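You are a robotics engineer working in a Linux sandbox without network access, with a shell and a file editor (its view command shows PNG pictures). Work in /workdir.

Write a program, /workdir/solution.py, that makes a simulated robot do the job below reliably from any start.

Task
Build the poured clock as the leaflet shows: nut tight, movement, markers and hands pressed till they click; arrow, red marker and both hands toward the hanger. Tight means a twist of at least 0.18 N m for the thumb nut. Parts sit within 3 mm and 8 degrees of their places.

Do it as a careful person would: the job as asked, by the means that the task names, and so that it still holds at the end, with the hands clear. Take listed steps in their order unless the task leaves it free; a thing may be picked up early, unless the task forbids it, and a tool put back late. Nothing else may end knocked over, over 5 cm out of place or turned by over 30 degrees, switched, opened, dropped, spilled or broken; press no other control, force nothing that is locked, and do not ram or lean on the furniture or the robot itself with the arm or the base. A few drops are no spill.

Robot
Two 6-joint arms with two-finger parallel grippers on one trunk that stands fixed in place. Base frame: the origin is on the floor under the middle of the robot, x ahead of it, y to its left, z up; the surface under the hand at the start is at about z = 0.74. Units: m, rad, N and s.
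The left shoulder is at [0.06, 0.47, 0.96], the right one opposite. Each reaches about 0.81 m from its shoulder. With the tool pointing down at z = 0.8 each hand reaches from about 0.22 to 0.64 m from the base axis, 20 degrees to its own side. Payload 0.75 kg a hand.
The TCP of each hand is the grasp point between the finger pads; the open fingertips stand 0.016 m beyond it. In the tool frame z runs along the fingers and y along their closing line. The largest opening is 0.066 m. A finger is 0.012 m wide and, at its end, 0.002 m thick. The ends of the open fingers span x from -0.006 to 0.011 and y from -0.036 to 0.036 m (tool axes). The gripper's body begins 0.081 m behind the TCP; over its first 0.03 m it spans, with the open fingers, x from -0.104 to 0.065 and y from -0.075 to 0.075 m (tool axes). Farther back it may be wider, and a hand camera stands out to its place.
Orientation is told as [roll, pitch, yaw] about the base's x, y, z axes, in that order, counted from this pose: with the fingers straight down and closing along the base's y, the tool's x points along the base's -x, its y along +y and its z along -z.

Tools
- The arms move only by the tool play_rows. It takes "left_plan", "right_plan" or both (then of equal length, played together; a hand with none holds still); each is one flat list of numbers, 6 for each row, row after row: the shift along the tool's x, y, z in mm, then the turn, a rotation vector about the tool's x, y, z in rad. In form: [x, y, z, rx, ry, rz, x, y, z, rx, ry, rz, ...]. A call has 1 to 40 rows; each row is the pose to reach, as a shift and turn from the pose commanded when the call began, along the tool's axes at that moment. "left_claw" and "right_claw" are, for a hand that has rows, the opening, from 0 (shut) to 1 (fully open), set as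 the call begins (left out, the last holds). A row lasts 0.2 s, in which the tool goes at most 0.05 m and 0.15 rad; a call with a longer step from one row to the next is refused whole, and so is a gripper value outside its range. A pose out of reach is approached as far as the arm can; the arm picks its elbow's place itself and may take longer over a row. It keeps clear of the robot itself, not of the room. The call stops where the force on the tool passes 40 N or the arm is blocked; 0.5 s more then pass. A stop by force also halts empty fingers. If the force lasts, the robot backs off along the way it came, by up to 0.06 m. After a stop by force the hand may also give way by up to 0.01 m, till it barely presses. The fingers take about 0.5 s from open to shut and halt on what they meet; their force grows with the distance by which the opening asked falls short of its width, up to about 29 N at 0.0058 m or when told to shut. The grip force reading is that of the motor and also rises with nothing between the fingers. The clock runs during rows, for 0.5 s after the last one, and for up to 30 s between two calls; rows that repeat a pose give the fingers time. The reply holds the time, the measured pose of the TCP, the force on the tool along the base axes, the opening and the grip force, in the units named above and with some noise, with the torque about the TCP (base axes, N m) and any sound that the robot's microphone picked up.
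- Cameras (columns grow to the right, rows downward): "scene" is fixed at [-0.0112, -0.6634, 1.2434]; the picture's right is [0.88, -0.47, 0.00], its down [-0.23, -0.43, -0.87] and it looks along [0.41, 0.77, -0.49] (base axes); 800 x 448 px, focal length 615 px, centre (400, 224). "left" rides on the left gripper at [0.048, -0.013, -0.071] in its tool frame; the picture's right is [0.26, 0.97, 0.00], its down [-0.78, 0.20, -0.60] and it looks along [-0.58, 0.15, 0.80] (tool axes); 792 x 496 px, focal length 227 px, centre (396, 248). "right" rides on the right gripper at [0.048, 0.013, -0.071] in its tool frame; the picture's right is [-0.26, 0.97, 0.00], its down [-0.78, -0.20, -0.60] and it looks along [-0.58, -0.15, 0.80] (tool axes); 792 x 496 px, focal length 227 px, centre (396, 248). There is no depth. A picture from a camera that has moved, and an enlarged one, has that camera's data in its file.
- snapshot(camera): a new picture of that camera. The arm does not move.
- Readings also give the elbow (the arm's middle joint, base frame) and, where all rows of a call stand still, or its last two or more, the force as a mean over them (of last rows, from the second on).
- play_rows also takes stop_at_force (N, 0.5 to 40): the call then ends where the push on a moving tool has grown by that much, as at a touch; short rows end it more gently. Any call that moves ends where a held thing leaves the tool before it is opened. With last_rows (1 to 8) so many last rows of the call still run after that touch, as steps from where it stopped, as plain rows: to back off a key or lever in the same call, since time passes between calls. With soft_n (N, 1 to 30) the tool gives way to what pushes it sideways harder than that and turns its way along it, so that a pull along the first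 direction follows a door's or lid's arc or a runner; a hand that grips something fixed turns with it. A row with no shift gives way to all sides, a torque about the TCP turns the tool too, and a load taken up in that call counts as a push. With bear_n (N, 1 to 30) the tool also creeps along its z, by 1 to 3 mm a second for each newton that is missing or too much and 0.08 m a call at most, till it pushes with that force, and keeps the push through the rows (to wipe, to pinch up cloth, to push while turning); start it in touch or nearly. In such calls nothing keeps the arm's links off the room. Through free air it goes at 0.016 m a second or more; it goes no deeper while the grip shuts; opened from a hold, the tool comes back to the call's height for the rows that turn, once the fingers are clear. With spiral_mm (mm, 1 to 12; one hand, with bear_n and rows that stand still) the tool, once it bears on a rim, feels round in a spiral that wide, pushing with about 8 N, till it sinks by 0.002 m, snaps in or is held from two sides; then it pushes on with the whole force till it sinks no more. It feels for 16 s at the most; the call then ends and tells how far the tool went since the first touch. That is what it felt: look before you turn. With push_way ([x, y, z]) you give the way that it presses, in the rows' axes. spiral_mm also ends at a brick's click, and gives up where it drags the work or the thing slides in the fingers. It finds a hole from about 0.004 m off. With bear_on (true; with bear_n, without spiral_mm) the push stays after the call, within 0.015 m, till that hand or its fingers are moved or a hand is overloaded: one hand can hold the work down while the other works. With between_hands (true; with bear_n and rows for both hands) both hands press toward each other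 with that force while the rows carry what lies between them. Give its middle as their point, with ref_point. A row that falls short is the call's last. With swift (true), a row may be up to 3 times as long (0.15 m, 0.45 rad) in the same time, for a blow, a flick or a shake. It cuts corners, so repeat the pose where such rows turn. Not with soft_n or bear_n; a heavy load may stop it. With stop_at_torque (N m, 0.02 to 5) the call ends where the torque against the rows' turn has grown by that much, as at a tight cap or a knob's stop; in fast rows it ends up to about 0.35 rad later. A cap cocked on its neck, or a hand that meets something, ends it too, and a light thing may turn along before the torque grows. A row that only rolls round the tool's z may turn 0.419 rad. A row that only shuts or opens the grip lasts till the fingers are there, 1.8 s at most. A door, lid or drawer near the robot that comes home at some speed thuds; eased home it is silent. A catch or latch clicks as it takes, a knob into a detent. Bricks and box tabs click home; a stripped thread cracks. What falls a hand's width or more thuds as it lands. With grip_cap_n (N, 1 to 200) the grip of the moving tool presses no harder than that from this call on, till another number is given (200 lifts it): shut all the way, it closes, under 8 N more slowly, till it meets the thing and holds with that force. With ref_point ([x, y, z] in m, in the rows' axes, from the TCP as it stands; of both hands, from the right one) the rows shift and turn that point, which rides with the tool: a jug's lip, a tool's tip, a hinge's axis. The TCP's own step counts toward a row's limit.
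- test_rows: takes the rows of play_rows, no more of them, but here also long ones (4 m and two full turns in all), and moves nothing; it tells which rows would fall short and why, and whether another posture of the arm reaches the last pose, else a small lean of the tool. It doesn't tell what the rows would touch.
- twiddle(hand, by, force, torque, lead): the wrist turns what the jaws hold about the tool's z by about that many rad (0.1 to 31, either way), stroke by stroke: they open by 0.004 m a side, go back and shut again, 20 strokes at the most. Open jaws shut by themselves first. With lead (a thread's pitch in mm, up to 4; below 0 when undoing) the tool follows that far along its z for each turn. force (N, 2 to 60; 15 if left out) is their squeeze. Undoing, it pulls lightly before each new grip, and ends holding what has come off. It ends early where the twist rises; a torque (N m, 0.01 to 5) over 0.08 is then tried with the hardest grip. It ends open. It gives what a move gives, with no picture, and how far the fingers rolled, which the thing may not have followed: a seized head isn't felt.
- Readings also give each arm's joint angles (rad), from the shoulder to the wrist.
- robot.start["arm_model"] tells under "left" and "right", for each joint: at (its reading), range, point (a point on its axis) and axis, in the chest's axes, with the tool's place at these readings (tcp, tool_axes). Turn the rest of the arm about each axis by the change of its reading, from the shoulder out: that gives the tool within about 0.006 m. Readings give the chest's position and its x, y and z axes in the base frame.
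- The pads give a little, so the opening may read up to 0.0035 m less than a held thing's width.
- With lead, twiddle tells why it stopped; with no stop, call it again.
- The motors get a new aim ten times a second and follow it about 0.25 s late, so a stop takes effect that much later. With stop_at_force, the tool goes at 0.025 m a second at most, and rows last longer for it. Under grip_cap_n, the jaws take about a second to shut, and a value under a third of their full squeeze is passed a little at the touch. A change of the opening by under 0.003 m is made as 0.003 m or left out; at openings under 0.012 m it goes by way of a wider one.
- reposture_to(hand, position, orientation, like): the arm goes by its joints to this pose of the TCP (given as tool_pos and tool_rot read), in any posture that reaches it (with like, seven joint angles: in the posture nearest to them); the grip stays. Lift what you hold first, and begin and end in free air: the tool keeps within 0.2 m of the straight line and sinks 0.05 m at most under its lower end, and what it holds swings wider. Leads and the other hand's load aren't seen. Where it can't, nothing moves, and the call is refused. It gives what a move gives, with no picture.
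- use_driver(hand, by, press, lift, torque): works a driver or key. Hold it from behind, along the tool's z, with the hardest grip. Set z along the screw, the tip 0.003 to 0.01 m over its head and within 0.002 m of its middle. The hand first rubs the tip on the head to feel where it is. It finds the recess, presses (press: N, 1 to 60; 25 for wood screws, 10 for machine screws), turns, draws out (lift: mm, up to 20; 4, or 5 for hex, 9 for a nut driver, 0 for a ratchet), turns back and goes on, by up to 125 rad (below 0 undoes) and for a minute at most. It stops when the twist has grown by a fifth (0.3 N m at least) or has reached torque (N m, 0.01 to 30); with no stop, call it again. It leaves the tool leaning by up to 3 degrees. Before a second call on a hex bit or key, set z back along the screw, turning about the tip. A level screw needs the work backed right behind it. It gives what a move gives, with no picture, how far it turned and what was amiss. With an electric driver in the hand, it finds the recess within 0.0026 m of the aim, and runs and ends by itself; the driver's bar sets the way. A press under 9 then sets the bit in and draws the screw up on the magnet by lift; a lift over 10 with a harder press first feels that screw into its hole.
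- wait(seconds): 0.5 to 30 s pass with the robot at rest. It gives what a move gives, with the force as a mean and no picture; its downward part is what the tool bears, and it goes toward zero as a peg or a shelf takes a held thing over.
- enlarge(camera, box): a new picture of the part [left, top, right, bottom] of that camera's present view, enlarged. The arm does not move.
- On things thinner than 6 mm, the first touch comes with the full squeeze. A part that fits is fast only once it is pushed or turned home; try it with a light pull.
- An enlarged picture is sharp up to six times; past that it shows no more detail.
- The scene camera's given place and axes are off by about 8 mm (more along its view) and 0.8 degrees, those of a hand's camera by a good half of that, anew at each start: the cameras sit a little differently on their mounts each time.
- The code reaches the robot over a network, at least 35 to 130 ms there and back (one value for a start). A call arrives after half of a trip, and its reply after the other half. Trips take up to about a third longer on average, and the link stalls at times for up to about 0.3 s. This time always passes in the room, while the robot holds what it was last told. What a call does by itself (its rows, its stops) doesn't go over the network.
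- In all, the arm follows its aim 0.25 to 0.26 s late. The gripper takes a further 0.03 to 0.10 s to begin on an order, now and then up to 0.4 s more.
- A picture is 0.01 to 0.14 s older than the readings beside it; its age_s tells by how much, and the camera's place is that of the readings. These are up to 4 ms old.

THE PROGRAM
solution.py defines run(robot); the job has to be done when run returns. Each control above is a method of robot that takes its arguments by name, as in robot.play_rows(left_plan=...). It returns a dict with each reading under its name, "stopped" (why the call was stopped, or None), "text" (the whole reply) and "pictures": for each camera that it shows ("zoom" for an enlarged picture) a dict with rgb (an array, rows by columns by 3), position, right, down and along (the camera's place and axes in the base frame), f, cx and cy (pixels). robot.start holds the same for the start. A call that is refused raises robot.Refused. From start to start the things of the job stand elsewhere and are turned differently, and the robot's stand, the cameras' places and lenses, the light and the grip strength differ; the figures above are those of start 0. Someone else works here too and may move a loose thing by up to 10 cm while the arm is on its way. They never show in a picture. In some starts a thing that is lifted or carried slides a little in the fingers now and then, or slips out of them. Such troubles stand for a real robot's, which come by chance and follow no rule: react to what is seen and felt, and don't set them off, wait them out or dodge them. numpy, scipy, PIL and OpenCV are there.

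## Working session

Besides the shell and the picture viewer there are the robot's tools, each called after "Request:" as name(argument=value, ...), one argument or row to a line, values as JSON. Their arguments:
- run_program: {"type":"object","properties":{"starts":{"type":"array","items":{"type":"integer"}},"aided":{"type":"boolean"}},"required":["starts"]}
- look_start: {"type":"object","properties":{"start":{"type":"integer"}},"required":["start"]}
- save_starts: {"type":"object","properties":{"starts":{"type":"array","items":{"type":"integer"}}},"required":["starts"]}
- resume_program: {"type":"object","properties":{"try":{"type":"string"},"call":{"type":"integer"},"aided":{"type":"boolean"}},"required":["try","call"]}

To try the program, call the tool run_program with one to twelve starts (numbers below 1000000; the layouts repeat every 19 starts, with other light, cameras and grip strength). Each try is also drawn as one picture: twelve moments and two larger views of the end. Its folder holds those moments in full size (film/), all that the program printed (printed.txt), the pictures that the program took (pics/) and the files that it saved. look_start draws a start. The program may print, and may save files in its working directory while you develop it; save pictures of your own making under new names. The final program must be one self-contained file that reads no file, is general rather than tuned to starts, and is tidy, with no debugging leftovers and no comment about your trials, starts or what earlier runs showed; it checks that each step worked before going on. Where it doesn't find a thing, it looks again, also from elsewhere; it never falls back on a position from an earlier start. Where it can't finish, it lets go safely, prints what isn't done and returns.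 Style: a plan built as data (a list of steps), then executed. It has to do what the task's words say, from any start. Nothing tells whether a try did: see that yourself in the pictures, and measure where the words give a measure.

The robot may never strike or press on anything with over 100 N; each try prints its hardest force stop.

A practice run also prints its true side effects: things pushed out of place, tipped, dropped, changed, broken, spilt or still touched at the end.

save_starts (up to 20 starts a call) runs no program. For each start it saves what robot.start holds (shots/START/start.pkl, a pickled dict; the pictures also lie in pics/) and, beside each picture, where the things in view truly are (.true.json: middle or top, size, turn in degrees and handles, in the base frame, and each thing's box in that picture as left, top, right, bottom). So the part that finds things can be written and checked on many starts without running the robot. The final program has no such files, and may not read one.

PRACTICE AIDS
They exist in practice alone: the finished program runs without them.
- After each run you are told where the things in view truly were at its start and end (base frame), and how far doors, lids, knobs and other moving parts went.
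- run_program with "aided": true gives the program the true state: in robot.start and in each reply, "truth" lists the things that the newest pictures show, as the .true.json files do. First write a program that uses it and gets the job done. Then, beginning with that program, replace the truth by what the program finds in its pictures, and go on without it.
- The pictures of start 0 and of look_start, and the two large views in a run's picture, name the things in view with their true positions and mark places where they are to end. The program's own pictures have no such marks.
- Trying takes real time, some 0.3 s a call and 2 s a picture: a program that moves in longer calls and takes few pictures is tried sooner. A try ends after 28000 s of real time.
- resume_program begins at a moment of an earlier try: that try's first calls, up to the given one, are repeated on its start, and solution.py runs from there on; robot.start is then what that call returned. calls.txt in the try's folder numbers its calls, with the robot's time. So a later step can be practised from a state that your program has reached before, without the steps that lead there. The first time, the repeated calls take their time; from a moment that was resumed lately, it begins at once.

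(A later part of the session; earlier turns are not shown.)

```bash
cd /workdir && cat src/a_geom.py src/c_view.py
```

```text
"""Builds the poured clock with two soft arms, guided by the cameras on the hands."""
import itertools

import cv2
import numpy as np
from scipy.spatial.transform import Rotation

MM = 0.001
DEG = np.pi / 180
UP = np.array([0.0, 0.0, 1.0])
TOOL_DOWN = np.diag([-1.0, 1.0, -1.0])


class Trouble(Exception):
    """Something did not go as it should; the step may be tried again."""


# ---------------------------------------------------------------- geometry

def turn(vector):
    return cv2.Rodrigues(np.asarray(vector, float))[0]


def turn_z(angle):
    return turn([0.0, 0.0, angle])


def turn_of(matrix):
    return Rotation.from_matrix(matrix).as_rotvec()


def frame(rotation=np.eye(3), place=(0.0, 0.0, 0.0)):
    pose = np.eye(4)
    pose[:3, :3], pose[:3, 3] = rotation, place
    return pose


def inverse(pose):
    return frame(pose[:3, :3].T, -pose[:3, :3].T @ pose[:3, 3])


def apply(pose, points):
    return np.asarray(points) @ pose[:3, :3].T + pose[:3, 3]


def shifted(pose, shift):
    return frame(pose[:3, :3], pose[:3, 3] + shift)


def raised(pose, height):
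    return shifted(pose, height * UP)


def nudged(pose, step):
    """The pose after a shift and a turn about its own origin, both along the outer axes."""
    return frame(turn(step[3:]) @ pose[:3, :3], pose[:3, 3] + step[:3])


def gap(pose, goal):
    """The step that nudges pose into goal."""
    return np.r_[goal[:3, 3] - pose[:3, 3], turn_of(goal[:3, :3] @ pose[:3, :3].T)]


def heading(pose):
    return np.arctan2(pose[1, 0], pose[0, 0])


def tilt(pose):
    return np.arccos(np.clip(pose[2, 2], -1, 1))


def level(place, angle=0.0):
    return frame(turn_z(angle), place)


def levelled(pose, height):
    return level([pose[0, 3], pose[1, 3], height], heading(pose))


def level_at(pose):
    return levelled(pose, pose[2, 3])


def resting(pose):
    """A thing that seems nearly level is taken to stand flat."""
    return level_at(pose) if tilt(pose) < 4 * DEG else pose


def wrap(angle):
    return (angle + np.pi) % (2 * np.pi) - np.pi


def bearing(vector):
    return np.arctan2(vector[1], vector[0])


def way(angle):
    return np.array([np.cos(angle), np.sin(angle), 0.0])


def length(vector):
    return np.linalg.norm(vector, axis=-1)


def cross_matrix(v):
    return np.array([[0, -v[2], v[1]], [v[2], 0, -v[0]], [-v[1], v[0], 0]])


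def lever(offset):
    """Maps a shift and turn at one point to the shift and turn at a point offset from it."""
    matrix = np.eye(6)
    matrix[:3, 3:] = -cross_matrix(offset)
    return matrix


def in_axes(rotation):
    return np.kron(np.eye(2), rotation)


# ---------------------------------------------------------------- pictures and outline fitting

TIP = 16 * MM
PAD_MIDDLE = 2.7 * MM
# Each finger as convex blocks. A row (a, b, c, d) means a * x + b * out + c * back <= d, with
# out counted outward from the pad's end and back counted from the fingertip, in mm.
FINGER_BLOCKS = [
    np.array([[1, 0, -0.204, 7.7], [-1, 0, -0.359, 2.2], [0, -1, 0.099, 0], [0, 1, -0.427, 1.6],
              [0, 0, -1, 0], [0, 0, 1, 66]]),
    np.array([[1, 0, 0, 25.3], [-1, 0, 0, 26], [0, -1, 0, -7.8], [0, 1, -0.24, 12.5],
              [1, 0, -0.84, -25.9], [0, 0, -1, -52], [0, 0, 1, 85]]),
]


def sample(image, pixels):
    pixels = np.asarray(pixels, np.float32)
    if pixels.ndim == 2:
        return sample(image, pixels[None])[0]
    return cv2.remap(image, pixels[..., 0], pixels[..., 1], cv2.INTER_LINEAR, borderMode=cv2.BORDER_REPLICATE)


def behind_fingers(eye, points, opening, margin):
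    """Which points (tool frame) the fingers hide from the eye."""
    hidden = np.zeros(len(points), bool)
    for side in (1, -1):
        start, ends = (np.stack([p[..., 0], side * p[..., 1] - opening / 2, TIP - p[..., 2]], -1) / MM
                       for p in (eye, points))
        for block in FINGER_BLOCKS:
            rate = (ends - start) @ block[:, :3].T
            room = block[:, 3] + margin / MM - block[:, :3] @ start
            meet = room / np.where(np.abs(rate) < 1e-9, 1e-9, rate)
            enter = np.where(rate < 0, meet, 0).max(1)
            leave = np.where(rate >= 0, meet, 1).min(1)
            hidden |= enter < np.minimum(leave, 1)
    return hidden


class View:
    """A picture from a hand's camera, with the arm's state when it was taken."""

    def __init__(self, picture, arm):
        self.arm, self.opening, self.joints = arm, arm.opening, arm.joints
        self.rgb = np.ascontiguousarray(picture["rgb"])
        self.image = cv2.GaussianBlur(self.rgb.astype(np.float32), (0, 0), 0.7)
        self.focal = picture["f"]
        self.centre = np.array([picture["cx"], picture["cy"]]) - 0.5
        self.size = np.array(self.rgb.shape[1::-1])

    @property
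    def tool(self):
        return self.arm.tool_at(self.joints)

    @property
    def pose(self):
        return self.tool @ self.arm.mount

    def softened(self, angle):
        """The picture blurred for sampling at steps of the given angle."""
        blur = 0.4 * angle * self.focal
        return cv2.GaussianBlur(self.image, (0, 0), np.sqrt(blur ** 2 - 0.49)) if blur > 0.9 else self.image

    def pixels(self, points):
        """Where points given in the camera's frame fall in the picture."""
        return points[..., :2] / np.maximum(points[..., 2:], 1e-4) * self.focal + self.centre

    def project(self, points):
        return self.pixels(apply(inverse(self.pose), points))

    def rays(self, pixels):
        flat = (np.asarray(pixels, float) - self.centre) / self.focal
        return np.concatenate([flat, np.ones_like(flat[..., :1])], -1)

    def on_plane(self, pixels, height):
        pose = self.pose
        rays = self.rays(pixels) @ pose[:3, :3].T
        return pose[:3, 3] + rays * (height - pose[2, 3]) / np.minimum(rays[..., 2:], -1e-3)

    def shows(self, points, margin=0.7 * MM, border=4):
        """Which points (camera's frame) are in the picture and clear of the fingers."""
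        pixels = self.pixels(points)
        inside = (points[:, 2] > 0.01) & ((pixels > border) & (pixels < self.size - 1 - border)).all(1)
        mount = self.arm.mount
        return inside & ~behind_fingers(mount[:3, 3], apply(mount, points), self.opening, margin)

    def scan(self, pixels, normals, reach):
        """Colours along the normals, and the offsets (pixels) they belong to."""
        offsets = np.arange(-np.ceil(reach) - 2, np.ceil(reach) + 2.1, 0.5)
        return offsets, sample(self.image, pixels[:, None] + offsets[None, :, None] * normals[:, None])

    def edges(self, pixels, normals, reach, tones):
        """Offset and strength of the likeliest edge along each normal.

        A tone is a colour direction in which the inside exceeds the outside; zero means any change."""
        offsets, plain = self.scan(pixels, normals, reach)
        colours = np.log(plain + 25)
        change = colours[:, :-4] - colours[:, 4:]
        mean = change.mean(2, keepdims=True)
        free = np.sqrt(mean[..., 0] ** 2 + 2 * ((change - mean) ** 2).sum(2))
        strength = np.where(tones.any(1)[:, None], (change * tones[:, None]).sum(2), free)
        strength *= np.sqrt(np.exp(colours[:, 2:-2]).mean(2) / 150)
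        offsets = offsets[2:-2]
        peak = (strength[:, 1:-1] >= strength[:, :-2]) & (strength[:, 1:-1] >= strength[:, 2:])
        merit = np.where(peak, np.sqrt(np.maximum(strength[:, 1:-1], 0)), 0)
        best = (merit * np.exp(-0.5 * (offsets[1:-1] / reach) ** 2)).argmax(1) + 1
        rows = np.arange(len(best))
        found = np.where(peak[rows, best - 1], strength[rows, best], 0)
        change = plain[:, :-4] - plain[:, 4:]
        steepness = (change * change[rows, best][:, None]).sum(2)
        for _ in range(2):
            best = np.clip(best + np.argmax([steepness[rows, best + k] for k in (-1, 0, 1)], 0) - 1, 1, len(offsets) - 2)
        before, at, after = (steepness[rows, best + k] for k in (-1, 0, 1))
        return offsets[best] + np.clip(0.25 * (before - after) / np.minimum(before - 2 * at + after, -1e-6), -0.25, 0.25), found


ANY = np.zeros(3)
LIGHT = np.ones(3) / 3
DARK = -LIGHT
WARM = np.array([0.7, 0.3, -1.0])
RED = np.array([1.0, -0.5, -0.5])
COOL = np.array([-1.0, 0.3, 0.7])


class Piece:
    """A convex piece of a thing. A solid one hides the pieces listed before it."""

    def __init__(self, corners, tone=ANY, solid=True, marks=40, keep=None):
        self.corners = np.array(corners, float) * MM
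        self.tone, self.solid, self.marks, self.keep = tone, solid, marks, keep

    def outline(self, view, pose):
        """Marks on the outline (thing's frame), their outward normals and the outline itself (picture)."""
        pixels = view.pixels(apply(pose, self.corners))
        order = cv2.convexHull(pixels.astype(np.float32), clockwise=False, returnPoints=False).ravel()
        loop, corners = pixels[order], self.corners[order]
        sides = np.roll(loop, -1, 0) - loop
        spans = np.maximum(length(sides), 1e-9)
        run = np.r_[0, np.cumsum(spans)]
        along = (np.arange(self.marks) + 0.5) / max(self.marks, 1) * run[-1]
        k = np.clip(np.searchsorted(run, along) - 1, 0, len(loop) - 1)
        share = ((along - run[k]) / spans[k])[:, None]
        points = corners[k] + share * (np.roll(corners, -1, 0) - corners)[k]
        return points, np.c_[sides[k, 1], -sides[k, 0]] / spans[k, None], loop


def shaded(shape):
    """A shape whose white pieces need not be lighter than what is round them, as in the hand's shadow."""
    return [Piece(piece.corners / MM, ANY, piece.solid, piece.marks, piece.keep) if piece.tone is LIGHT else piece for piece in shape]


def outside_by(loop, pixels):
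    """About how far the pixels lie outside a convex outline (negative inside)."""
    sides = np.roll(loop, -1, 0) - loop
    real = length(sides) > 1e-3
    normals = np.c_[sides[real, 1], -sides[real, 0]] / length(sides[real])[:, None]
    return ((pixels[:, None] - loop[real]) * normals).sum(2).max(1)


def marks_of(view, shape, pose, covers=()):
    """The visible marks of a shape whose pose in the camera's frame is given."""
    marks = []
    covers = [(loop, 2.0) for loop in covers]
    for piece in reversed(shape):
        points, normals, loop = piece.outline(view, pose)
        if len(points):
            seen = apply(pose, points)
            keep = view.shows(seen)
            if piece.keep:
                keep &= piece.keep(points / MM, inverse(pose)[:3, 3] / MM)
            for cover, margin in covers:
                keep &= outside_by(cover, view.pixels(seen)) > margin
            marks.append((points[keep], normals[keep], np.tile(piece.tone, (keep.sum(), 1))))
        if piece.solid:
            covers.append((loop, 1.0))
    return [np.vstack(column) for column in zip(*marks)]


def loops_of(view, shape, pose):
    """The outlines of a thing's solid pieces, for use as covers."""
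    return [piece.outline(view, pose)[2] for piece in shape if piece.solid]


def pixel_rates(view, pose, points):
    """How the points' pixels change with a nudge of the pose (camera's frame)."""
    seen = apply(pose, points)
    x, y, z = seen.T
    rates = view.focal / z[:, None, None] * np.stack([np.c_[z / z, 0 * z, -x / z], np.c_[0 * z, z / z, -y / z]], 1)
    return np.concatenate([rates, np.cross((seen - pose[:3, 3])[:, None], rates)], 2)


def belief(spread, axes=np.eye(3)):
    """Information matrix for standard deviations (mm, then degrees) along the given axes."""
    turned = in_axes(axes)
    return turned @ np.diag(1 / (np.array(spread) * np.repeat([MM, DEG], 3)) ** 2) @ turned.T


class Sighting:
    """A thing as found in a view: its pose in the camera's frame, how sure and how well it fits."""

    def __init__(self, view, local, information, quality, count):
        self.view, self.local, self.information = view, local, information
        self.quality, self.count = quality, count

    @property
    def pose(self):
        return self.view.pose @ self.local

    @property
    def in_hand(self):
        return self.view.arm.mount @ self.local


def fit_outline(view, shape, start, expected, prior, slack, covers=()):
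    """Moves a shape (camera's frame) till its outline lies on the picture's edges."""
    pose, data = start, np.zeros((6, 6))
    reach = max(slack * view.focal / max(start[2, 3], 0.03), 2.0)
    least = max(1.5, 0.25 * MM * view.focal / max(start[2, 3], 0.03))
    for last_round in range(-8, 1):
        points, normals, tones = marks_of(view, shape, pose, covers)
        if len(points) < 8:
            return Sighting(view, pose, data, 0.0, 0)
        pixels = view.pixels(apply(pose, points))
        offsets, strength = view.edges(pixels, normals, reach, tones)
        found = pixels + offsets[:, None] * normals
        trust = np.clip((strength - 0.02) / 0.1, 0, 1)
        for _ in range(3):
            miss = ((found - view.pixels(apply(pose, points))) * normals).sum(1)
            rates = (pixel_rates(view, pose, points) * normals[:, :, None]).sum(1)
            weight = trust / (1 + (miss / (0.4 * reach)) ** 2) ** 2 / (0.5 * reach) ** 2
            data = rates.T @ (rates * weight[:, None])
            pose = nudged(pose, np.linalg.solve(data + prior, rates.T @ (weight * miss) + prior @ gap(pose, expected)))
        if reach <= least and last_round > -5:
            break
        reach = max(reach * 0.6, least)
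    good = (np.abs(miss) < 0.6 * least) & (strength > 0.04)
    return Sighting(view, pose, data, good.mean(), int(good.sum()))


def fit_points(view, points, pixels, start, prior, blur):
    """The pose that puts the points on the pixels, its information matrix and which points agree."""
    pose = start
    for spread in blur * np.array([20, 10, 5, 2.5, 1.5, 1, 1]):
        miss = pixels - view.pixels(apply(pose, points))
        rates = pixel_rates(view, pose, points).reshape(-1, 6)
        weight = np.repeat(1 / (1 + (length(miss) / (2 * spread)) ** 2) ** 2 / blur ** 2, 2)
        data = rates.T @ (rates * weight[:, None])
        pose = nudged(pose, np.linalg.solve(data + prior, rates.T @ (weight * miss.ravel()) + prior @ gap(pose, start)))
    return pose, data, length(miss) < 3 * blur


def fit_placed(view, shape, guess, spread, slack, covers=()):
    """Fits a thing whose place in the room is roughly known; spread is along the room's axes."""
    camera = view.pose
    local = inverse(camera) @ guess
    return fit_outline(view, shape, local, local, belief(spread, camera[:3, :3].T), slack, covers)


def finger_marks(opening, eye):
    """Points on the fingers' outlines (tool frame), their edges' directions, and points inside."""
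    marks = []
    for side in (1, -1):
        near, far, outer = (np.array([x * MM, side * (opening / 2 + out * MM), TIP])
                            for x, out in ((7.7, 0), (-2.2, 0), (7.7, 1.6)))
        lines = [(outer, 0.03 * np.array([0.204, side * 0.427, -1]), 14), (near, outer - near, 2)]
        if side * (eye[1] - near[1]) > 0.099 * (TIP - eye[2]):
            lines.append((near, 0.03 * np.array([0.204, side * 0.099, -1]), 14))
        else:
            lines += [(near, far - near, 8), (far, 0.03 * np.array([-0.359, side * 0.099, -1]), 14)]
        for start, span, count in lines:
            for share in (np.arange(count) + 0.7) / (count + 0.4):
                marks.append((start + share * span, span, (0.002, side * (opening / 2 + 0.005), 0)))
    return [np.array(column) for column in zip(*marks)]


def find_mount(view, nominal):
    """The camera's true pose on the gripper, from the outlines of the open fingers."""
    points, spans, inner = finger_marks(view.opening, nominal[:3, 3])

    def in_picture(pose):
        pixels = view.pixels(apply(pose, points))
        along = view.pixels(apply(pose, points + 0.01 * spans)) - pixels
        normals = np.c_[along[:, 1], -along[:, 0]] / length(along)[:, None]
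        return pixels, normals * np.sign(((pixels - view.pixels(apply(pose, inner))) * normals).sum(1))[:, None]

    def contrast(pose):
        pixels, normals = in_picture(pose)
        return (sample(shade, pixels + 4 * normals) - sample(shade, pixels - 4 * normals)).sum()

    shade = cv2.GaussianBlur(np.clip(view.image.max(2), 70, 130), (0, 0), 1.5)
    expected = inverse(nominal)
    pose = max((inverse(shifted(nominal, shift)) for shift in np.mgrid[-14:15:2, -14:15:2, -16:17:4].reshape(3, -1).T * MM),
               key=contrast)
    prior = belief([4, 4, 4, 0.3, 0.3, 0.3])
    for reach in (6, 4, 3, 2, 2):
        pixels, normals = in_picture(pose)
        offsets, strength = view.edges(pixels, normals, reach, np.tile(DARK, (len(pixels), 1)))
        found = pixels + offsets[:, None] * normals
        for _ in range(4):
            miss = ((found - view.pixels(apply(pose, points))) * normals).sum(1)
            rates = (pixel_rates(view, pose, points) * normals[:, :, None]).sum(1)
            weight = (strength > 0.15) / (1 + (miss / (0.25 * reach)) ** 2) ** 2 / (0.2 * reach) ** 2
            pose = nudged(pose, np.linalg.solve(rates.T @ (rates * weight[:, None]) + prior,
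                                                rates.T @ (weight * miss) + prior @ gap(pose, expected)))
    return inverse(pose), ((np.abs(miss) < 0.6) & (strength > 0.15)).mean()
```

```bash
cd /workdir && cat src/d1_dial.py src/d2_things.py
```

```text
# ---------------------------------------------------------------- searching a plane

class Plan:
    """A view redrawn as seen from straight above, on a square patch of a level plane."""

    def __init__(self, view, centre, half, step):
        ticks = np.arange(-half, half + step / 2, step)
        self.step = step
        self.points = centre + np.stack([*np.meshgrid(ticks, ticks), np.zeros((len(ticks),) * 2)], -1)
        seen = apply(inverse(view.pose), self.points)
        self.valid = view.shows(seen.reshape(-1, 3), margin=1.5 * MM).reshape(seen.shape[:2])
        self.colours = np.log(sample(view.softened(step / length(seen[len(ticks) // 2, len(ticks) // 2])), view.pixels(seen)) + 12)

    def excess(self, tone):
        """By how much each point shows a tone more than most do."""
        values = self.colours @ tone
        return values - np.median(values[self.valid] if self.valid.any() else values)

    def mean(self, values, inner, outer):
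        """Mean of the values over a ring round each point, and the share of that ring that is seen."""
        size = int(outer / self.step) + 1
        radii = np.hypot(*np.mgrid[-size:size + 1, -size:size + 1]) * self.step
        kernel = ((radii >= inner) & (radii <= outer)).astype(np.float32)
        total, share = (cv2.filter2D(layer.astype(np.float32), -1, kernel / kernel.sum(), borderType=cv2.BORDER_CONSTANT)
                        for layer in (values * self.valid, self.valid))
        return total / np.maximum(share, 1e-3), share

    def discs(self, values, radius, least, seen_share=0.5, around=1.35):
        """Centres of discs in which the values exceed those around, the clearest first."""
        inside, share = self.mean(values, 0, 0.9 * radius)
        outside, rim_share = self.mean(values, 1.05 * radius, around * radius)
        score = np.where((share > seen_share) & (rim_share > 0.6 * seen_share), (inside - outside) * np.minimum(1, 0.7 + share / 2), 0)
        width = 2 * int(radius / self.step) + 1
        peaks = (score > least) & (score >= cv2.dilate(score, np.ones((width, width), np.uint8)))
        return self.points[peaks][np.argsort(-score[peaks])]


def colours_at(view, pose, points):
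    """Logarithmic colours at points (mm) of a thing whose pose in the camera's frame is given, and which are seen."""
    seen = apply(pose, np.asarray(points) * MM)
    return np.log(sample(view.image, view.pixels(seen)) + 12), view.shows(seen)


def best_heading(view, pose, spots, beside, tone, cap=0.3):
    """Turns a thing about its axis to where its spots show the tone more than those beside them; also tells how clearly."""
    angles = np.arange(360) * DEG
    (inside, shown), (outside, bare) = (colours_at(view, pose, np.vstack([points @ turn_z(angle).T for angle in angles]))
                                        for points in (spots, beside))
    seen = (shown & bare).reshape(len(angles), -1)
    scores = (np.clip((inside - outside) @ tone / cap, -1, 1).reshape(seen.shape) * seen).sum(1) / np.sqrt(seen.sum(1) + 8)
    scores = sum(np.roll(scores, k) for k in range(-2, 3)) / 5
    return pose @ frame(turn_z(angles[scores.argmax()])), scores.max()


def ring(radius, height, count=36, at=(0.0, 0.0)):
    angles = np.arange(count) * 2 * np.pi / count
    return np.c_[at[0] + radius * np.cos(angles), at[1] + radius * np.sin(angles), np.full(count, float(height))]


def drum(radius, low, high, count=36, at=(0.0, 0.0)):
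    return np.vstack([ring(radius, low, count, at), ring(radius, high, count, at)])


def block(xs, ys, zs):
    return np.array([[x, y, z] for x in xs for y in ys for z in zs], float)


def strip(start, end, inner, outer, height):
    """Spots along both edges of a strip that runs out from the axis, and spots on the ground beside them."""
    return [block(np.arange(start, end, 2), (-half, half), (height,)) for half in (inner, outer)]


# ---------------------------------------------------------------- the dial
# Every thing's frame has z up and x toward the hanger, the arrow, the twelve or the hand's tip.

DIAL_RADIUS = 100 * MM
PIN_CIRCLE = 78 * MM
PINS = [PIN_CIRCLE * way(-hour * 30 * DEG) for hour in range(12)]
DIAL_ROUND = [Piece(drum(100, -6, 0, 120), COOL, False, 160), Piece(ring(11, 0), LIGHT, False, 30)]
DIAL = [Piece(drum(100, -6, 0, 120), ANY, False, 160), DIAL_ROUND[1]] + [piece for pin in np.array(PINS) / MM for piece in (
    Piece(ring(5, 0, 24, pin), ANY, False, 20),
    Piece(np.vstack([drum(2, 0, 5, 12, pin), ring(1.1, 6.5, 12, pin)]), ANY, True, 8))]


def dial_places(view, centre, half):
    plan = Plan(view, centre, half, 3 * MM)
    return plan.discs(np.clip(plan.excess(COOL), 0.15, 0.55), DIAL_RADIUS, 0.09, 0.3)


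def fit_dial(view, place):
    """The bare dial by its outline, its pins and its red disc, or None."""
    seen = fit_placed(view, DIAL_ROUND[:1], level(place), [20, 20, 15, 3, 3, 1], 22 * MM)
    seen = fit_placed(view, DIAL_ROUND, seen.pose, [5, 5, 5, 4, 4, 1], 4 * MM)
    local, redness = best_heading(view, seen.local, *(ring(radius, 0, 12, PINS[0] / MM) for radius in (3.6, 8)), RED, 2.0)
    seen = fit_placed(view, DIAL, view.pose @ local, [3, 3, 3, 2, 2, 2], 1.5 * MM)
    return seen if redness > 0.6 and seen.quality > 0.45 and seen.count > 200 else None


class Pattern:
    """The dial's poured pattern, gathered from a few pictures; it gives the dial's exact pose in others."""

    STEP = 0.5 * MM
    SIZE = 440
    PATCH = 10

    def __init__(self, sighting):
        self.grid = self.points(np.stack(np.meshgrid(*[np.arange(self.SIZE)] * 2), -1))
        self.sift = cv2.SIFT_create(1500)
        self.keys, self.looks = np.zeros((0, 2)), np.zeros((0, 128), np.float32)
        self.detail = np.zeros((self.SIZE, self.SIZE), np.float32)
        self.add(sighting)

    def add(self, sighting):
        """Takes over what a picture shows much more clearly than the earlier ones did, as where they had glare."""
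        def contrast(detail):
            return cv2.GaussianBlur(detail ** 2, (0, 0), 10)

        shade = self.flatten(sighting.view, sighting.local)
        shown = sighting.view.shows(apply(sighting.local, self.grid).reshape(-1, 3), margin=3 * MM).reshape(shade.shape)
        shown = cv2.erode(shown.astype(np.uint8), np.ones((15, 15), np.uint8)) > 0
        detail = self.details(shade) * shown
        clearer = shown & (contrast(detail) > 3 * contrast(self.detail))
        self.detail = np.where(clearer, detail, self.detail)
        keys, looks = self.features(shade, clearer)
        self.keys, self.looks = np.vstack([self.keys, keys]), np.vstack([self.looks, looks])
        spots = np.mgrid[20:self.SIZE - 20:11, 20:self.SIZE - 20:11].reshape(2, -1).T
        points = self.points(spots)
        keep = (length(points) < DIAL_RADIUS - 6 * MM) & (length(points[:, None] - PINS).min(1) > 9 * MM)
        self.spots = np.array([s for s in spots[keep] if self.patch(self.detail, s, self.PATCH).std() > 3])

    def points(self, spots):
        flat = (np.asarray(spots, float) - (self.SIZE - 1) / 2) * self.STEP
        return np.concatenate([flat, np.zeros_like(flat[..., :1])], -1)

    def flatten(self, view, pose):
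        image = view.softened(self.STEP / max(pose[2, 3], 0.1)) @ np.float32([0.6, 0.4, 0])
        return sample(image, view.pixels(apply(pose, self.grid)))

    def features(self, shade, where=True):
        where = where & (length(self.grid) < DIAL_RADIUS - 3 * MM)
        keys, looks = self.sift.detectAndCompute(shade.astype(np.uint8), where.astype(np.uint8))
        return np.reshape([key.pt for key in keys], (-1, 2)), looks if keys else self.looks[:0]

    @staticmethod
    def details(shade):
        return cv2.GaussianBlur(shade, (0, 0), 1.0) - cv2.GaussianBlur(shade, (0, 0), 5)

    @staticmethod
    def patch(image, spot, half):
        return image[spot[1] - half:spot[1] + half + 1, spot[0] - half:spot[0] + half + 1]

    def rough_pose(self, view, pose, prior):
        keys, looks = self.features(self.flatten(view, pose))
        pairs = cv2.BFMatcher().knnMatch(self.looks, looks, k=2) if len(keys) > 5 else []
        pairs = [best for best, second in pairs if best.distance < 0.8 * second.distance]
        if len(pairs) < 6:
            return pose
        own, other = self.keys[[m.queryIdx for m in pairs]], keys[[m.trainIdx for m in pairs]]
        motion, agree = cv2.estimateAffinePartial2D(own, other, ransacReprojThreshold=5.0)
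        if motion is None or agree.sum() < 6 or abs(np.log(length(motion[:, 0]))) > 0.3:
            return pose
        middle = self.points(motion @ [(self.SIZE - 1) / 2, (self.SIZE - 1) / 2, 1])
        moved, agree = pose @ level(middle, bearing(motion[:, 0])), agree.ravel() > 0
        pixels = view.pixels(apply(pose, self.points(other[agree])))
        return fit_points(view, self.points(own[agree]), pixels, moved, prior, 2.0)[0]

    def matches(self, view, pose, reach):
        detail, own, other = self.details(self.flatten(view, pose)), [], []
        for spot in self.spots[view.shows(apply(pose, self.points(self.spots)), margin=2.5 * MM, border=8)]:
            fit = cv2.matchTemplate(self.patch(detail, spot, self.PATCH + reach), self.patch(self.detail, spot, self.PATCH), cv2.TM_CCOEFF_NORMED)
            _, best, _, (x, y) = cv2.minMaxLoc(fit)
            if best > 0.8 and 0 < min(x, y) and max(x, y) < 2 * reach:
                near = fit[y - 1:y + 2, x - 1:x + 2]
                mixed = (near[0, 0] + near[2, 2] - near[0, 2] - near[2, 0]) / 4
                bend = np.array([[near[1] @ [1, -2, 1], mixed], [mixed, near[:, 1] @ [1, -2, 1]]])
                if np.linalg.eigvalsh(bend).max() < -0.025:
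                    own.append(spot)
                    other.append(spot + [x - reach, y - reach] - np.linalg.solve(bend, [near[1, 2] - near[1, 0], near[2, 1] - near[0, 1]]) / 2)
        return np.reshape(own, (-1, 2)), np.reshape(other, (-1, 2))

    def find(self, view, guess, spread=(20, 20, 8, 3, 3, 20)):
        """The dial near a guessed pose in the room, or None."""
        camera = view.pose
        prior = belief(spread, camera[:3, :3].T)
        pose = self.rough_pose(view, inverse(camera) @ guess, prior)
        for reach in (8, 3):
            own, other = self.matches(view, pose, reach)
            if len(own) < 8:
                return None
            pixels = view.pixels(apply(pose, self.points(other)))
            blur = max(0.3, 0.08 * MM * view.focal / np.median(apply(pose, self.points(own))[:, 2]))
            pose, information, good = fit_points(view, self.points(own), pixels, pose, prior, blur)
        return Sighting(view, pose, information, good.mean(), int(good.sum())) if good.sum() >= 8 and good.mean() > 0.5 else None

# ---------------------------------------------------------------- the other things

TABLE = 0.740
TRAY = 0.744
NEAR_EDGE = 0.2
STAND_FACE = 0.7945
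CASE_FLOOR = 8 * MM
CASE_RIM = 26 * MM
FACE = 32 * MM
FULL_GRIP = 200


def rounded_box(middle, half, height, radius):
    ball = np.vstack([ring(radius * np.cos(a), radius * np.sin(a), 12) for a in np.linspace(-np.pi / 2, np.pi / 2, 5)])
    corners = block((middle - half + radius, middle + half - radius), (radius - half, half - radius), (radius, height - radius))
    return (corners[:, None] + ball).reshape(-1, 3)


def off_notch(points, eye):
    return np.abs(np.arctan2(points[:, 1], points[:, 0])) > 0.16


def marker_shape(radius, tone):
    dome = np.vstack([ring(radius * np.cos(a), 9 + 1.5 * np.sin(a)) for a in (0, 0.4, 0.8, 1.2)])
    return [Piece(drum(radius, 0, 9), ANY, marks=48), Piece(dome, tone, marks=48)]


def blade(root, shoulder, widest, tip):
    return Piece([[x, side * y, 1.5] for x, y in ((0, root), (shoulder, widest), (tip, 0)) for side in (1, -1)], LIGHT, marks=70)


CASE_ROUND = [Piece(drum(75, 0, 26, 72), WARM, False, 100, off_notch), Piece(ring(66, 26, 72), DARK, False, 70, off_notch)]
HANGER = [Piece(block((70, 122), (-11, 11), (3,)), WARM, False, 60, lambda points, eye: points[:, 0] > 84)]
CRADLE = [Piece(block((-36.4, 26.4), (side * 28.6, side * 31.4), (14.7,)), LIGHT, False, 40) for side in (1, -1)] + [
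    Piece(block((end * 28.6 - 5, end * 31.4 - 5), (side * 14.2, side * 28), (14.7,)), LIGHT, False, 16,
          lambda points, eye: np.abs(points[:, 1]) < 27) for side in (1, -1) for end in (1, -1)]
CASE_OUTSIDE = HANGER + [Piece(drum(74.5, 0, 26, 72), marks=0)] + CASE_ROUND
CASE = CASE_OUTSIDE + CRADLE
SPINDLE = [Piece(drum(3.7, 18, 31.5, 16), WARM, marks=24), Piece(drum(3.4, 31.5, 38.5, 16), WARM, marks=20),
           Piece(drum(2.65, 38.5, 47.6, 16), ANY, marks=24),
           Piece(np.vstack([drum(1.75, 47.6, 52.1, 16), ring(0.9, 53.6, 16)]), ANY, marks=16)]
MOVEMENT = [Piece(rounded_box(-5, 28, 18, 2.5), DARK, marks=100),
            Piece([[11.6, 7.4, 18], [11.6, -7.4, 18], [21.8, 0, 18]], RED, False, 36)] + SPINDLE


def case_places(view, centre, half):
    plan = Plan(view, centre + 0.02 * UP, half, 3 * MM)
    return [place - 0.02 * UP for place in plan.discs(np.clip(plan.colours @ WARM, 0.1, 0.65), 75 * MM, 0.12, 0.4)]


def fit_case(view, place):
    seen = fit_placed(view, CASE_ROUND[:1], level(place), [15, 15, 4, 1, 1, 1], 15 * MM)
    seen = fit_placed(view, CASE_ROUND, seen.pose, [5, 5, 4, 1, 1, 1], 4 * MM)
    local, warmth = best_heading(view, seen.local, *strip(86, 121, 7.5, 15, 3), WARM)
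    seen = fit_placed(view, CASE, view.pose @ local, [3, 3, 3, 1, 1, 3], 2.5 * MM)
    return seen if warmth > 1.5 and seen.quality > 0.5 and seen.count > 100 else None


def movement_places(view, centre, half):
    plan = Plan(view, centre + 0.014 * UP, half, 2 * MM)
    return [place - 0.014 * UP for place in plan.discs(plan.colours @ DARK, 29 * MM, 0.3, 0.6, 1.6) if place[0] > NEAR_EDGE]


def fit_movement(view, place):
    """The movement by its red arrow and its outline, level or aslant, or None."""
    spots = np.mgrid[-42:43:1.5, -42:43:1.5, 18:19].reshape(3, -1).T
    colours, shown = colours_at(view, inverse(view.pose) @ level(place), spots)
    red = shown & (colours @ RED > 0.6) & (colours[:, 1] - colours[:, 2] < 0.4)
    if red.sum() < 5:
        return None
    arrow = np.median(spots[red], 0) * [MM, MM, 0]
    for spread, slants, turns in (([5, 5, 4, 1, 1, 20], [np.zeros(3)], np.arange(-7, 8)),
                                  ([9, 9, 12, 10, 10, 20], [0.3 * way(k * np.pi / 3) for k in range(6)], np.arange(-2, 3))):
        fits = []
        for angle, slant in itertools.product(bearing(arrow) + 0.4 * turns, slants):
            guess = frame(turn(slant), place + arrow + length(slant) * 0.03 * UP) @ level(-15 * MM * way(angle), angle)
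            seen = fit_placed(view, MOVEMENT[:2], guess, spread, 8 * MM)
            fits.append(fit_placed(view, MOVEMENT, seen.pose, np.array(spread) * [0.6, 0.6, 0.7, 1, 1, 0.25], 1.5 * MM))
        seen = max(fits, key=lambda fit: fit.quality)
        if seen.quality > 0.6 and seen.count > 70:
            return seen
    return None


class Kind:
    """A kind of small part: its shape, its size (mm) and the tone by which it stands out."""

    def __init__(self, name, shape, radius, height, tone, least, looks_right, grip=3, pointed=False):
        self.name, self.shape, self.radius, self.height = name, shape, radius * MM, height * MM
        self.tone, self.least, self.looks_right, self.pointed = tone, least, looks_right, pointed
        self.grip, self.squeeze = grip * MM, FULL_GRIP if height > 5 else 8
        self.hull = Piece(np.vstack([piece.corners for piece in shape[pointed:]]) / MM, ANY, marks=80)

    def places(self, plan, faintest=1.0):
        return plan.discs(plan.colours @ self.tone, self.radius, faintest * self.least, 0.7, 1.8)

    def colour_fits(self, sighting):
        level_seen = self.height * (1 if tilt(sighting.pose) < 10 * DEG else 0.5)
        (top, shown), (ground, bare) = (colours_at(sighting.view, sighting.local, ring(share * self.radius / MM, height / MM, 16))
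                                        for share, height in ((0.7, level_seen), (2.0, 0.0)))
        if shown.sum() < 4 or bare.sum() < 4:
            return False
        colour = np.median(top[shown], 0)
        return self.looks_right(colour, colour @ LIGHT - np.median(ground[bare] @ LIGHT))

    def aimed(self, view, pose):
        """A hand turned about its hub to where the picture shows its blade, and how clearly it does."""
        blade_length = self.shape[0].corners[:, 0].max() / MM
        local, clearness = best_heading(view, inverse(view.pose) @ pose, *strip(13, 0.8 * blade_length, 2.5, 7, 1.5), LIGHT)
        return view.pose @ local, clearness

    def fit(self, view, guess, slack):
        """The part standing near a guessed pose, or None."""
        seen = fit_placed(view, self.shape[self.pointed:], guess, [slack / MM, slack / MM, 3, 1, 1, 10], slack)
        pose = seen.pose
        if self.pointed:
            pose = self.aimed(view, pose)[0]
        seen = fit_placed(view, self.shape, pose, [2, 2, 2, 0.7, 0.7, 6], 1.2 * MM)
        return seen if seen.quality > 0.6 and seen.count > 25 and self.colour_fits(seen) else None

    def fit_fallen(self, view, middle):
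        """The part lying on its side or aslant, with its middle near a point, or None."""
        fits = []
        for slant, k in itertools.product((0.5, np.pi / 2), range(8)):
            guess = frame(turn(slant * way(k * np.pi / 4)), middle) @ frame(place=-self.height / 2 * UP)
            seen = fit_placed(view, [self.hull], guess, [5, 5, 4, 15, 15, 15], 4 * MM)
            fits.append(fit_placed(view, [self.hull], seen.pose, [2, 2, 2, 5, 5, 5], 1.2 * MM))
        seen = max(fits, key=lambda fit: fit.quality)
        return seen if seen.quality > 0.7 and seen.count > 40 and self.colour_fits(seen) else None


def is_white(colour, lighter):
    return abs(colour @ WARM) < 0.3 and lighter > -0.15


def is_brass(colour, lighter):
    return colour[1] - colour[2] > 0.4 and colour[0] - colour[1] < 0.5


def is_red(colour, lighter):
    return colour[0] - colour[1] > 0.5


def is_black(colour, lighter):
    return abs(colour @ WARM) < 0.3 and lighter < -0.25


WASHER = Kind("rubber washer", [Piece(drum(14, 0, 4), DARK, marks=72)], 14, 4, DARK, 0.3, is_black, 0.5)
NUT = Kind("thumb nut", [Piece(drum(12.7, 0, 9), ANY, marks=60), Piece(ring(12.7, 9), WARM, marks=60), Piece(ring(4.3, 9), ANY, False, 24)],
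           13, 9, WARM, 0.3, is_brass, 5.5)
RED_MARKER = Kind("red marker", marker_shape(8.5, RED), 8.5, 9, RED, 0.35, is_red)
BRASS_MARKER = Kind("brass marker", marker_shape(8.5, WARM), 8.5, 9, WARM, 0.3, is_brass)
WHITE_MARKER = Kind("white marker", marker_shape(6.5, LIGHT), 6.5, 9, LIGHT, 0.06, is_white)
HOUR_HAND = Kind("hour hand", [blade(3.5, 34.3, 5.5, 47.7), Piece(drum(9, 0, 8.5), ANY, marks=48),
                               Piece(ring(9, 8.5), LIGHT, marks=48), Piece(ring(2.8, 8.5), DARK, False, 16)],
                 9, 8.5, LIGHT, 0.06, is_white, pointed=True)
MINUTE_HAND = Kind("minute hand", [blade(4, 49.5, 4, 68.7), Piece(drum(7, 0, 8.7), ANY, marks=48),
                                   Piece(np.vstack([ring(7, 8.7), ring(5.6, 10.2)]), WARM, marks=48)],
                   7, 9, WARM, 0.25, is_brass, pointed=True)
KINDS = [WASHER, NUT, RED_MARKER, BRASS_MARKER, HOUR_HAND, MINUTE_HAND, WHITE_MARKER]


def parts_in(view, kinds, centre, half, fallen=None):
    """The small parts that stand round a centre, as (kind, pose) pairs; those of one kind may have fallen over."""
    def is_new(place):
        return all(length(place[:2] - pose[:2, 3]) > kind.radius + 3 * MM for kind, pose in kept)

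    plan = Plan(view, centre + 11 * MM * UP, half, 1.25 * MM)
    found = [(kind, kind.fit(view, level(top - kind.height * UP), 4 * MM)) for kind in kinds for top in kind.places(plan)[:25]]
    kept = []
    for kind, seen in sorted((pair for pair in found if pair[1]), key=lambda pair: -pair[1].quality):
        if is_new(seen.pose[:3, 3]):
            kept.append((kind, level_at(seen.pose)))
    for middle in [place for place in fallen.places(plan, 0.5) if is_new(place)][:6] if fallen else []:
        seen = fallen.fit_fallen(view, middle)
        if seen and is_new(seen.pose[:3, 3]):
            kept.append((fallen, resting(seen.pose)))
    return kept
```

```bash
cd /workdir && cat src/e_arm.py
```

```text
# ---------------------------------------------------------------- the arms

MOVING = [0, 1, 3, 4, 5, 6]
FINE = [1, 3, 4, 5]
GRIPPER_BODY = np.vstack([block((-104, 65), (-30, 30), (-81, -111)), block((-25, 25), (-75, 75), (-81, -111))]) * MM


def near_trunk(tool):
    """By how much the gripper's body comes too near to the robot's own platform."""
    corners = apply(tool, GRIPPER_BODY)
    return max(np.minimum(0.16 - corners[:, 0], 0.9 - corners[:, 2]).max(), 0.0)


class Chain:
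    """The kinematics that the robot states for one arm."""

    def __init__(self, model, chest):
        self.zero = np.array(model["at"])[MOVING]
        self.limits = np.array(model["range"])[MOVING]
        self.points = apply(chest, np.array(model["point"])[MOVING])
        axes = np.array(model["axis"])[MOVING] @ chest[:3, :3].T
        self.axes = axes / length(axes)[:, None]
        self.end = chest @ frame(Rotation.from_matrix(np.array(model["tool_axes"]).T).as_matrix(), model["tcp"])

    def forward(self, joints):
        """The tool's pose and its rates of change with the joints."""
        pose, axes, points = np.eye(4), [], []
        for axis, point, angle in zip(self.axes, self.points, joints - self.zero):
            axes.append(pose[:3, :3] @ axis)
            points.append(pose[:3, :3] @ point + pose[:3, 3])
            rotation = turn(axis * angle)
            pose = pose @ frame(rotation, point - rotation @ point)
        pose = pose @ self.end
        return pose, np.hstack([np.cross(axes, pose[:3, 3] - np.array(points)), axes]).T

    def solve(self, goal, joints):
        """Joint angles near the given ones that bring the tool to goal, and whether they do."""
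        joints = joints.copy()
        for _ in range(40):
            pose, rates = self.forward(joints)
            miss = gap(pose, goal)
            if np.abs(miss).max() < 1e-5:
                return joints, True
            step = np.linalg.solve(rates.T @ rates + 1e-5 * np.eye(6), rates.T @ miss)
            joints += step * min(1.0, 0.4 / np.abs(step).max())
            joints[2] = max(joints[2], 0.05)
        return joints, False


def read_pose(reply, side):
    rotation = Rotation.from_euler("xyz", reply[side + "_tool_rot"]).as_matrix() @ TOOL_DOWN
    return frame(rotation, reply[side + "_tool_pos"])


def picture_pose(picture):
    axes = np.array([picture["right"], picture["down"], picture["along"]]).T
    return frame(Rotation.from_matrix(axes).as_matrix(), picture["position"])


class Arm:
    """One arm: its self-calibration, its friction model and its moves, all in true room coordinates."""

    FULL_OPENING = 0.066
    STIFFNESS = np.array([43, 265, 227, 10.4, 37, 10.4])
    # Spread of the unknowns: joint offsets, shift of the arm, play between flange and fingers.
    ERROR_SPREAD = np.array([0.02] * 3 + [0.07] * 3 + [0.008] * 3 + [0.0007] * 3 + [0.005] * 3)

    def __init__(self, robot, side, link):
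        start = robot.start
        self.side, self.link = side, link
        self.chain = Chain(start["arm_model"][side], frame(np.array(start["chest axes"]).T, start["chest position"]))
        self.shoulder = self.chain.points[1]
        self.errors = np.zeros(15)
        self.sightings = []
        self.take_reading(start)
        self.mount = inverse(read_pose(start, side)) @ picture_pose(start["pictures"][side])
        self.nominal_mount = self.mount
        self.focal = start["pictures"][side]["f"]
        self.picture_size = np.array(start["pictures"][side]["rgb"].shape[1::-1])
        self.command = None
        self.droop = np.array([0, 0.042, 0.035, 0, 0, 0])
        self.wander = np.zeros(6)

    def take_reading(self, reply):
        self.joints = self.chain.solve(read_pose(reply, self.side), np.array(reply[self.side + "_joint angles"])[MOVING])[0]
        self.opening = reply[self.side + "_width"]
        self.twist = reply[self.side + "_ft_torque"][2]

    # ----- true kinematics

    def tool_at(self, joints):
        pose = self.chain.forward(joints + self.errors[:6])[0]
        return shifted(pose, self.errors[6:9]) @ nudged(np.eye(4), self.errors[9:])

    @property
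    def tool(self):
        return self.tool_at(self.joints)

    def joints_for(self, tool, near):
        flange = shifted(tool @ inverse(nudged(np.eye(4), self.errors[9:])), -self.errors[6:9])
        joints, solved = self.chain.solve(flange, near + self.errors[:6])
        return joints - self.errors[:6], solved

    def posture(self, tool):
        """Joint angles for a tool pose with the elbow up, or None if it is out of comfortable reach."""
        wrist = tool[:3, 3] - 0.2 * tool[:3, 2] - self.shoulder
        if not 0.17 < length(wrist) < 0.592 or near_trunk(tool):
            return None
        hand = np.sign(self.chain.axes[0, 2])
        swing = bearing(self.chain.points[4] - self.shoulder)
        seed = np.array([self.chain.zero[0] + hand * wrap(bearing(wrist) - swing), 0.4, 1.5, 0.0, 1.2, 0.0])
        seed[5] = gap(self.tool_at(seed), tool)[3:] @ self.chain.forward(seed)[1][3:, 5]
        joints, solved = self.joints_for(tool, seed)
        joints[5] = wrap(joints[5])
        inside = (joints > self.chain.limits[:, 0] + 0.15).all() and (joints < self.chain.limits[:, 1] - 0.15).all()
        return joints if solved and inside and joints[4] > 0.2 else None

    def learn(self, sighting, height, name):
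        """Refines the calibration with a level thing at a known height; one name means one place."""
        self.sightings.append((name, height, sighting.view.joints, sighting.local, sighting.information))
        places = {label: levelled(self.tool_at(joints) @ self.mount @ local, z) for label, z, joints, local, _ in self.sightings}
        names, places = list(places), list(places.values())
        for _ in range(4):
            size = 15 + 3 * len(names)
            normal = np.diag(np.r_[self.ERROR_SPREAD ** -2.0, np.ones(size - 15)])
            pull = np.r_[-self.errors / self.ERROR_SPREAD ** 2, np.zeros(size - 15)]
            for label, _, joints, local, information in self.sightings:
                k = names.index(label)
                flange, joint_rates = self.chain.forward(joints + self.errors[:6])
                tool = self.tool_at(joints)
                camera = tool @ self.mount
                pose = camera @ local
                from_tool = lever(pose[:3, 3] - tool[:3, 3])
                rates = np.zeros((6, size))
                rates[:, :15] = np.hstack([from_tool @ joint_rates, np.eye(6)[:, :3], from_tool @ in_axes(flange[:3, :3])])
                rates[[0, 1, 5], 15 + 3 * k + np.arange(3)] = -1
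                axes = in_axes(camera[:3, :3])
                doubt = (axes @ np.linalg.inv(information + belief([50] * 6)) @ axes.T
                         + from_tool @ np.linalg.inv(belief([0.4, 0.4, 0.4, 0.15, 0.15, 0.15])) @ from_tool.T)
                miss = gap(pose, places[k])
                weight = np.linalg.inv(doubt)
                if len(self.sightings) > 5:
                    weight /= np.sqrt(1 + miss @ weight @ miss / 20)
                normal += rates.T @ weight @ rates
                pull += rates.T @ weight @ miss
            step = np.linalg.solve(normal, pull)
            self.errors = self.errors + step[:15]
            places = [nudged(p, np.array([x, y, 0, 0, 0, a])) for p, (x, y, a) in zip(places, step[15:].reshape(-1, 3))]

    # ----- pictures

    def look(self, at=None, radius=None):
        """A picture; given a point and a radius, one enlarged around them."""
        if at is not None:
            seen = apply(inverse(self.tool @ self.mount), at)
            half = max(radius * self.focal * length(seen) / max(seen[2], 0.02) ** 2, self.picture_size[1] / 12)
            half = half * self.picture_size / self.picture_size[1]
            if seen[2] > 0.02 and half[0] < 0.42 * self.picture_size[0]:
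                middle = np.clip(seen[:2] / seen[2] * self.focal + self.picture_size / 2, half, self.picture_size - half)
                box = [int(round(v)) for v in (*(middle - half), *(middle + half))]
                return View(self.link("enlarge", camera=self.side, box=box)["pictures"]["zoom"], self)
        return View(self.link("snapshot", camera=self.side)["pictures"][self.side], self)

    # ----- moves

    def rates_at(self, joints, point):
        """How a point of the tool shifts and turns with the joints."""
        pose, rates = self.chain.forward(joints + self.errors[:6])
        return lever(pose[:3, :3] @ point) @ rates

    def sag(self, joints):
        """By how much the command must lead each joint to bear the arm's weight."""
        return self.droop * self.rates_at(joints, [0, 0, -0.2])[2]

    def band(self, joints):
        """Half the width of the band in which friction holds each joint still."""
        return np.array([4.5, 4 + 23 * abs(self.rates_at(joints, [0, 0, -0.2])[2, 1]), 10, 2.2, 2, 4]) * 0.001

    def anchor(self):
        """Gives the arm an absolute command, so that the commanded pose is known again."""
        pose = self.chain.forward(self.joints + self.sag(self.joints))[0]
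        self.link("reposture_to", hand=self.side, position=pose[:3, 3].tolist(),
                  orientation=Rotation.from_matrix(pose[:3, :3] @ TOOL_DOWN).as_euler("xyz").tolist())
        self.command, self.wander = pose, np.zeros(6)

    def play(self, poses, opening=None, **options):
        """Plays commanded poses as rows and tells whether all were in reach; after a stop the commanded pose is not known."""
        commands = [self.command]
        for pose in poses:
            before, step = commands[-1], gap(commands[-1], pose)
            count = int(max(length(step[:3]) / 0.049, length(step[3:]) / 0.148)) + 1
            commands += [nudged(before, step * (k + 1) / count) for k in range(count)]
        for first in range(1, len(commands), 40):
            steps = [in_axes(self.command[:3, :3].T) @ gap(self.command, pose) for pose in commands[first:first + 40]]
            arguments = {self.side + "_plan": (steps / np.repeat([MM, 1], 3)).ravel().tolist(), **options}
            if opening is not None:
                arguments[self.side + "_claw"] = float(np.clip(opening / self.FULL_OPENING, 0, 1))
            reply = self.link("play_rows", **arguments)
            self.command = commands[first:first + 40][-1]
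            if reply["stopped"]:
                self.command = None
                raise Trouble(reply["stopped"])
            if "out of reach" in reply["text"]:
                self.command = None
                return False
        return True

    def follow(self, path, opening=None, free=True, pause=0):
        """Drags the joints along a path against gravity and friction; those with no way to go rest mid-band.

        The motors' aim wanders as the arm moves; in free air, where the joints end tells by how much."""
        if self.command is None:
            self.anchor()
        start, commands = self.joints, [self.command]
        at, side, run, wander = start.copy(), np.zeros(6), np.zeros(6), self.wander
        for joints in path:
            moves = np.abs(joints - at) > 0.0006
            run = np.where(moves, np.abs(joints - at) + run * (np.sign(joints - at) == side), run)
            side, at = np.where(moves, np.sign(joints - at), side), np.where(moves, joints, at)
            band = self.band(at)
            aim = at + self.sag(at) + wander + side * band
            commands.append(self.chain.forward(aim)[0])
            wander = wander * np.exp(-length(gap(*commands[-2:])[:3]) / 0.06)
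        if self.play(commands[1:] + commands[-1:] * pause, opening) and free:
            lead = aim - self.joints - self.sag(self.joints)
            dragged = np.where((side == 0) & (np.abs(self.joints - start) > 0.0015), 0.5 * np.sign(self.joints - start), 0)
            sure = (side != 0) & ((len(path) < 3) | (run > 0.008))
            seen = np.clip(wander, lead - band, lead + band) - dragged * band * [1, 1, 1, 0, 0, 0]
            wander = wander + 0.6 * (np.where(sure, lead - side * band, seen) - wander)
            if len(path) > 4:
                self.droop += np.where(sure & (self.droop > 0), -0.25 * np.clip(wander, -0.006, 0.006), 0)
        self.wander = wander
        if np.abs(wander).max() > 0.02:
            self.command = None

    def path_through(self, goals, pace):
        """Joint angles, one set per row, along straight lines through the goals."""
        path, pose, joints = [], self.tool, self.joints
        for goal in goals:
            step = gap(pose, goal)
            end = self.posture(goal)
            roll = 0.0
            if end is not None and length(step[3:]) > 1.0:
                roll = end[5] - joints[5]
                roll *= np.sign(self.chain.forward(joints)[1][3:, 5] @ pose[:3, 2])
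                step = gap(pose, goal @ frame(turn_z(-roll)))
            count = int(max(length(step[:3]) / pace, (length(step[3:]) + abs(roll)) / 0.125)) + 1
            for share in np.arange(1, count + 1) / count:
                joints, solved = self.joints_for(nudged(pose, step * share) @ frame(turn_z(roll * share)), joints)
                if not solved:
                    raise Trouble(f"the {self.side} arm does not reach that far")
                path.append(joints)
            pose = goal
        return path

    def move(self, *goals, pace=0.04, **options):
        """Moves the tool along straight lines; pace is the longest step of a row."""
        path = self.path_through(goals, pace)
        self.follow(path, pause=int(pace > 0.02 and len(path) > 2), **options)

    def miss(self, goal, point):
        return gap(self.tool @ frame(place=point), goal @ frame(place=point))

    def correction(self, goal, point):
        """The joint step that brings a point of the tool to its place at the goal.

        Where they can, the shoulder and the wrist do it alone: the other joints then rest mid-band and hold still."""
        rates, miss, step = self.rates_at(self.joints, point), self.miss(goal, point), np.zeros(6)
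        step[FINE] = np.linalg.solve(rates[np.ix_([0, 1, 2, 5], FINE)], miss[[0, 1, 2, 5]])
        step[5] *= abs(step[5]) > 0.004
        if length((miss - rates @ step)[3:]) > 2 * DEG:
            return self.joints_for(goal, self.joints)[0] - self.joints
        return step

    def settle(self, goal, point, aside, height):
        """Corrects the pose till a point of the tool is that near to its place at the goal."""
        for _ in range(5):
            miss = self.miss(goal, point)
            if length(miss[:2]) < aside and abs(miss[2]) < height and length(miss[3:]) < 2.5 * DEG:
                return
            before = self.tool
            self.follow([self.joints + self.correction(goal, point)])
            if -miss[2] > height + 2 * MM and gap(self.tool, before)[2] < 0.5 * MM:
                raise Trouble("the fingers meet something on their way down")

    def line_up(self, goal, point, height, aside):
        """Hovers about that high, where lowering the shoulder alone brings a point of the tool to its place at the goal."""
        for attempt in range(9):
            miss, arc = self.miss(goal, point), self.rates_at(self.joints, point)[:3, 1]
            clear = 0.6 * height < -miss[2] < height + 5 * MM
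            true = length(miss[:3] - arc * miss[2] / arc[2]) < aside * (1 + attempt / 12)
            if clear and true and abs(miss[5]) < 0.7 * DEG and length(miss[3:]) < 2.5 * DEG:
                return
            step = self.correction(goal, point)
            step[1] += height / arc[2]
            step[1] *= not (clear and abs(step[1]) < 0.007)
            self.follow([self.joints + step])

    def lower(self, goal, point, beyond):
        """Lowers a point of the tool to beyond its height at the goal, by the shoulder alone."""
        drop = apply(goal, point)[2] - beyond - apply(self.tool, point)[2]
        step = np.eye(6)[1] * drop / self.rates_at(self.joints, point)[2, 1]
        self.follow([self.joints + step / 2, self.joints + step], free=False)

    def push(self, point, *forces, toward=None, opening=None):
        """Bears straight down with a point of the tool, with one force after another; the last one stays.

        Given a pose toward which to slide, the wrist urges the point that way."""
        if self.command is None:
            self.anchor()
        rates, rest = self.rates_at(self.joints, point), self.joints + self.sag(self.joints) + self.wander
        if toward is not None:
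            rest[3:5] += 1.5 * np.linalg.solve(rates[:2, 3:5], self.miss(toward, point)[:2])
        bends = np.outer(forces, -rates[2] / self.STIFFNESS)
        bends[:, 1] += self.band(self.joints)[1] * np.tanh(bends[:, 1] / 0.004)
        self.play([self.chain.forward(rest + bend)[0] for bend in bends], opening)

    def roll(self, angle, pace=0.41, **options):
        """Turns the last joint alone, clockwise as the camera sees it; tells whether it was stopped."""
        if self.command is None:
            self.anchor()
        count = int(abs(angle) / pace) + 1
        rows = [v for k in range(count) for v in (0.0, 0.0, 0.0, 0.0, 0.0, float(angle * (k + 1) / count))]
        stopped = bool(self.link("play_rows", **{self.side + "_plan": rows}, **options)["stopped"])
        self.command = None if stopped else self.command @ frame(turn_z(angle))
        return stopped

    def grip(self, opening, **options):
        if self.command is None:
            self.anchor()
        self.play([self.command], opening, **options)
```

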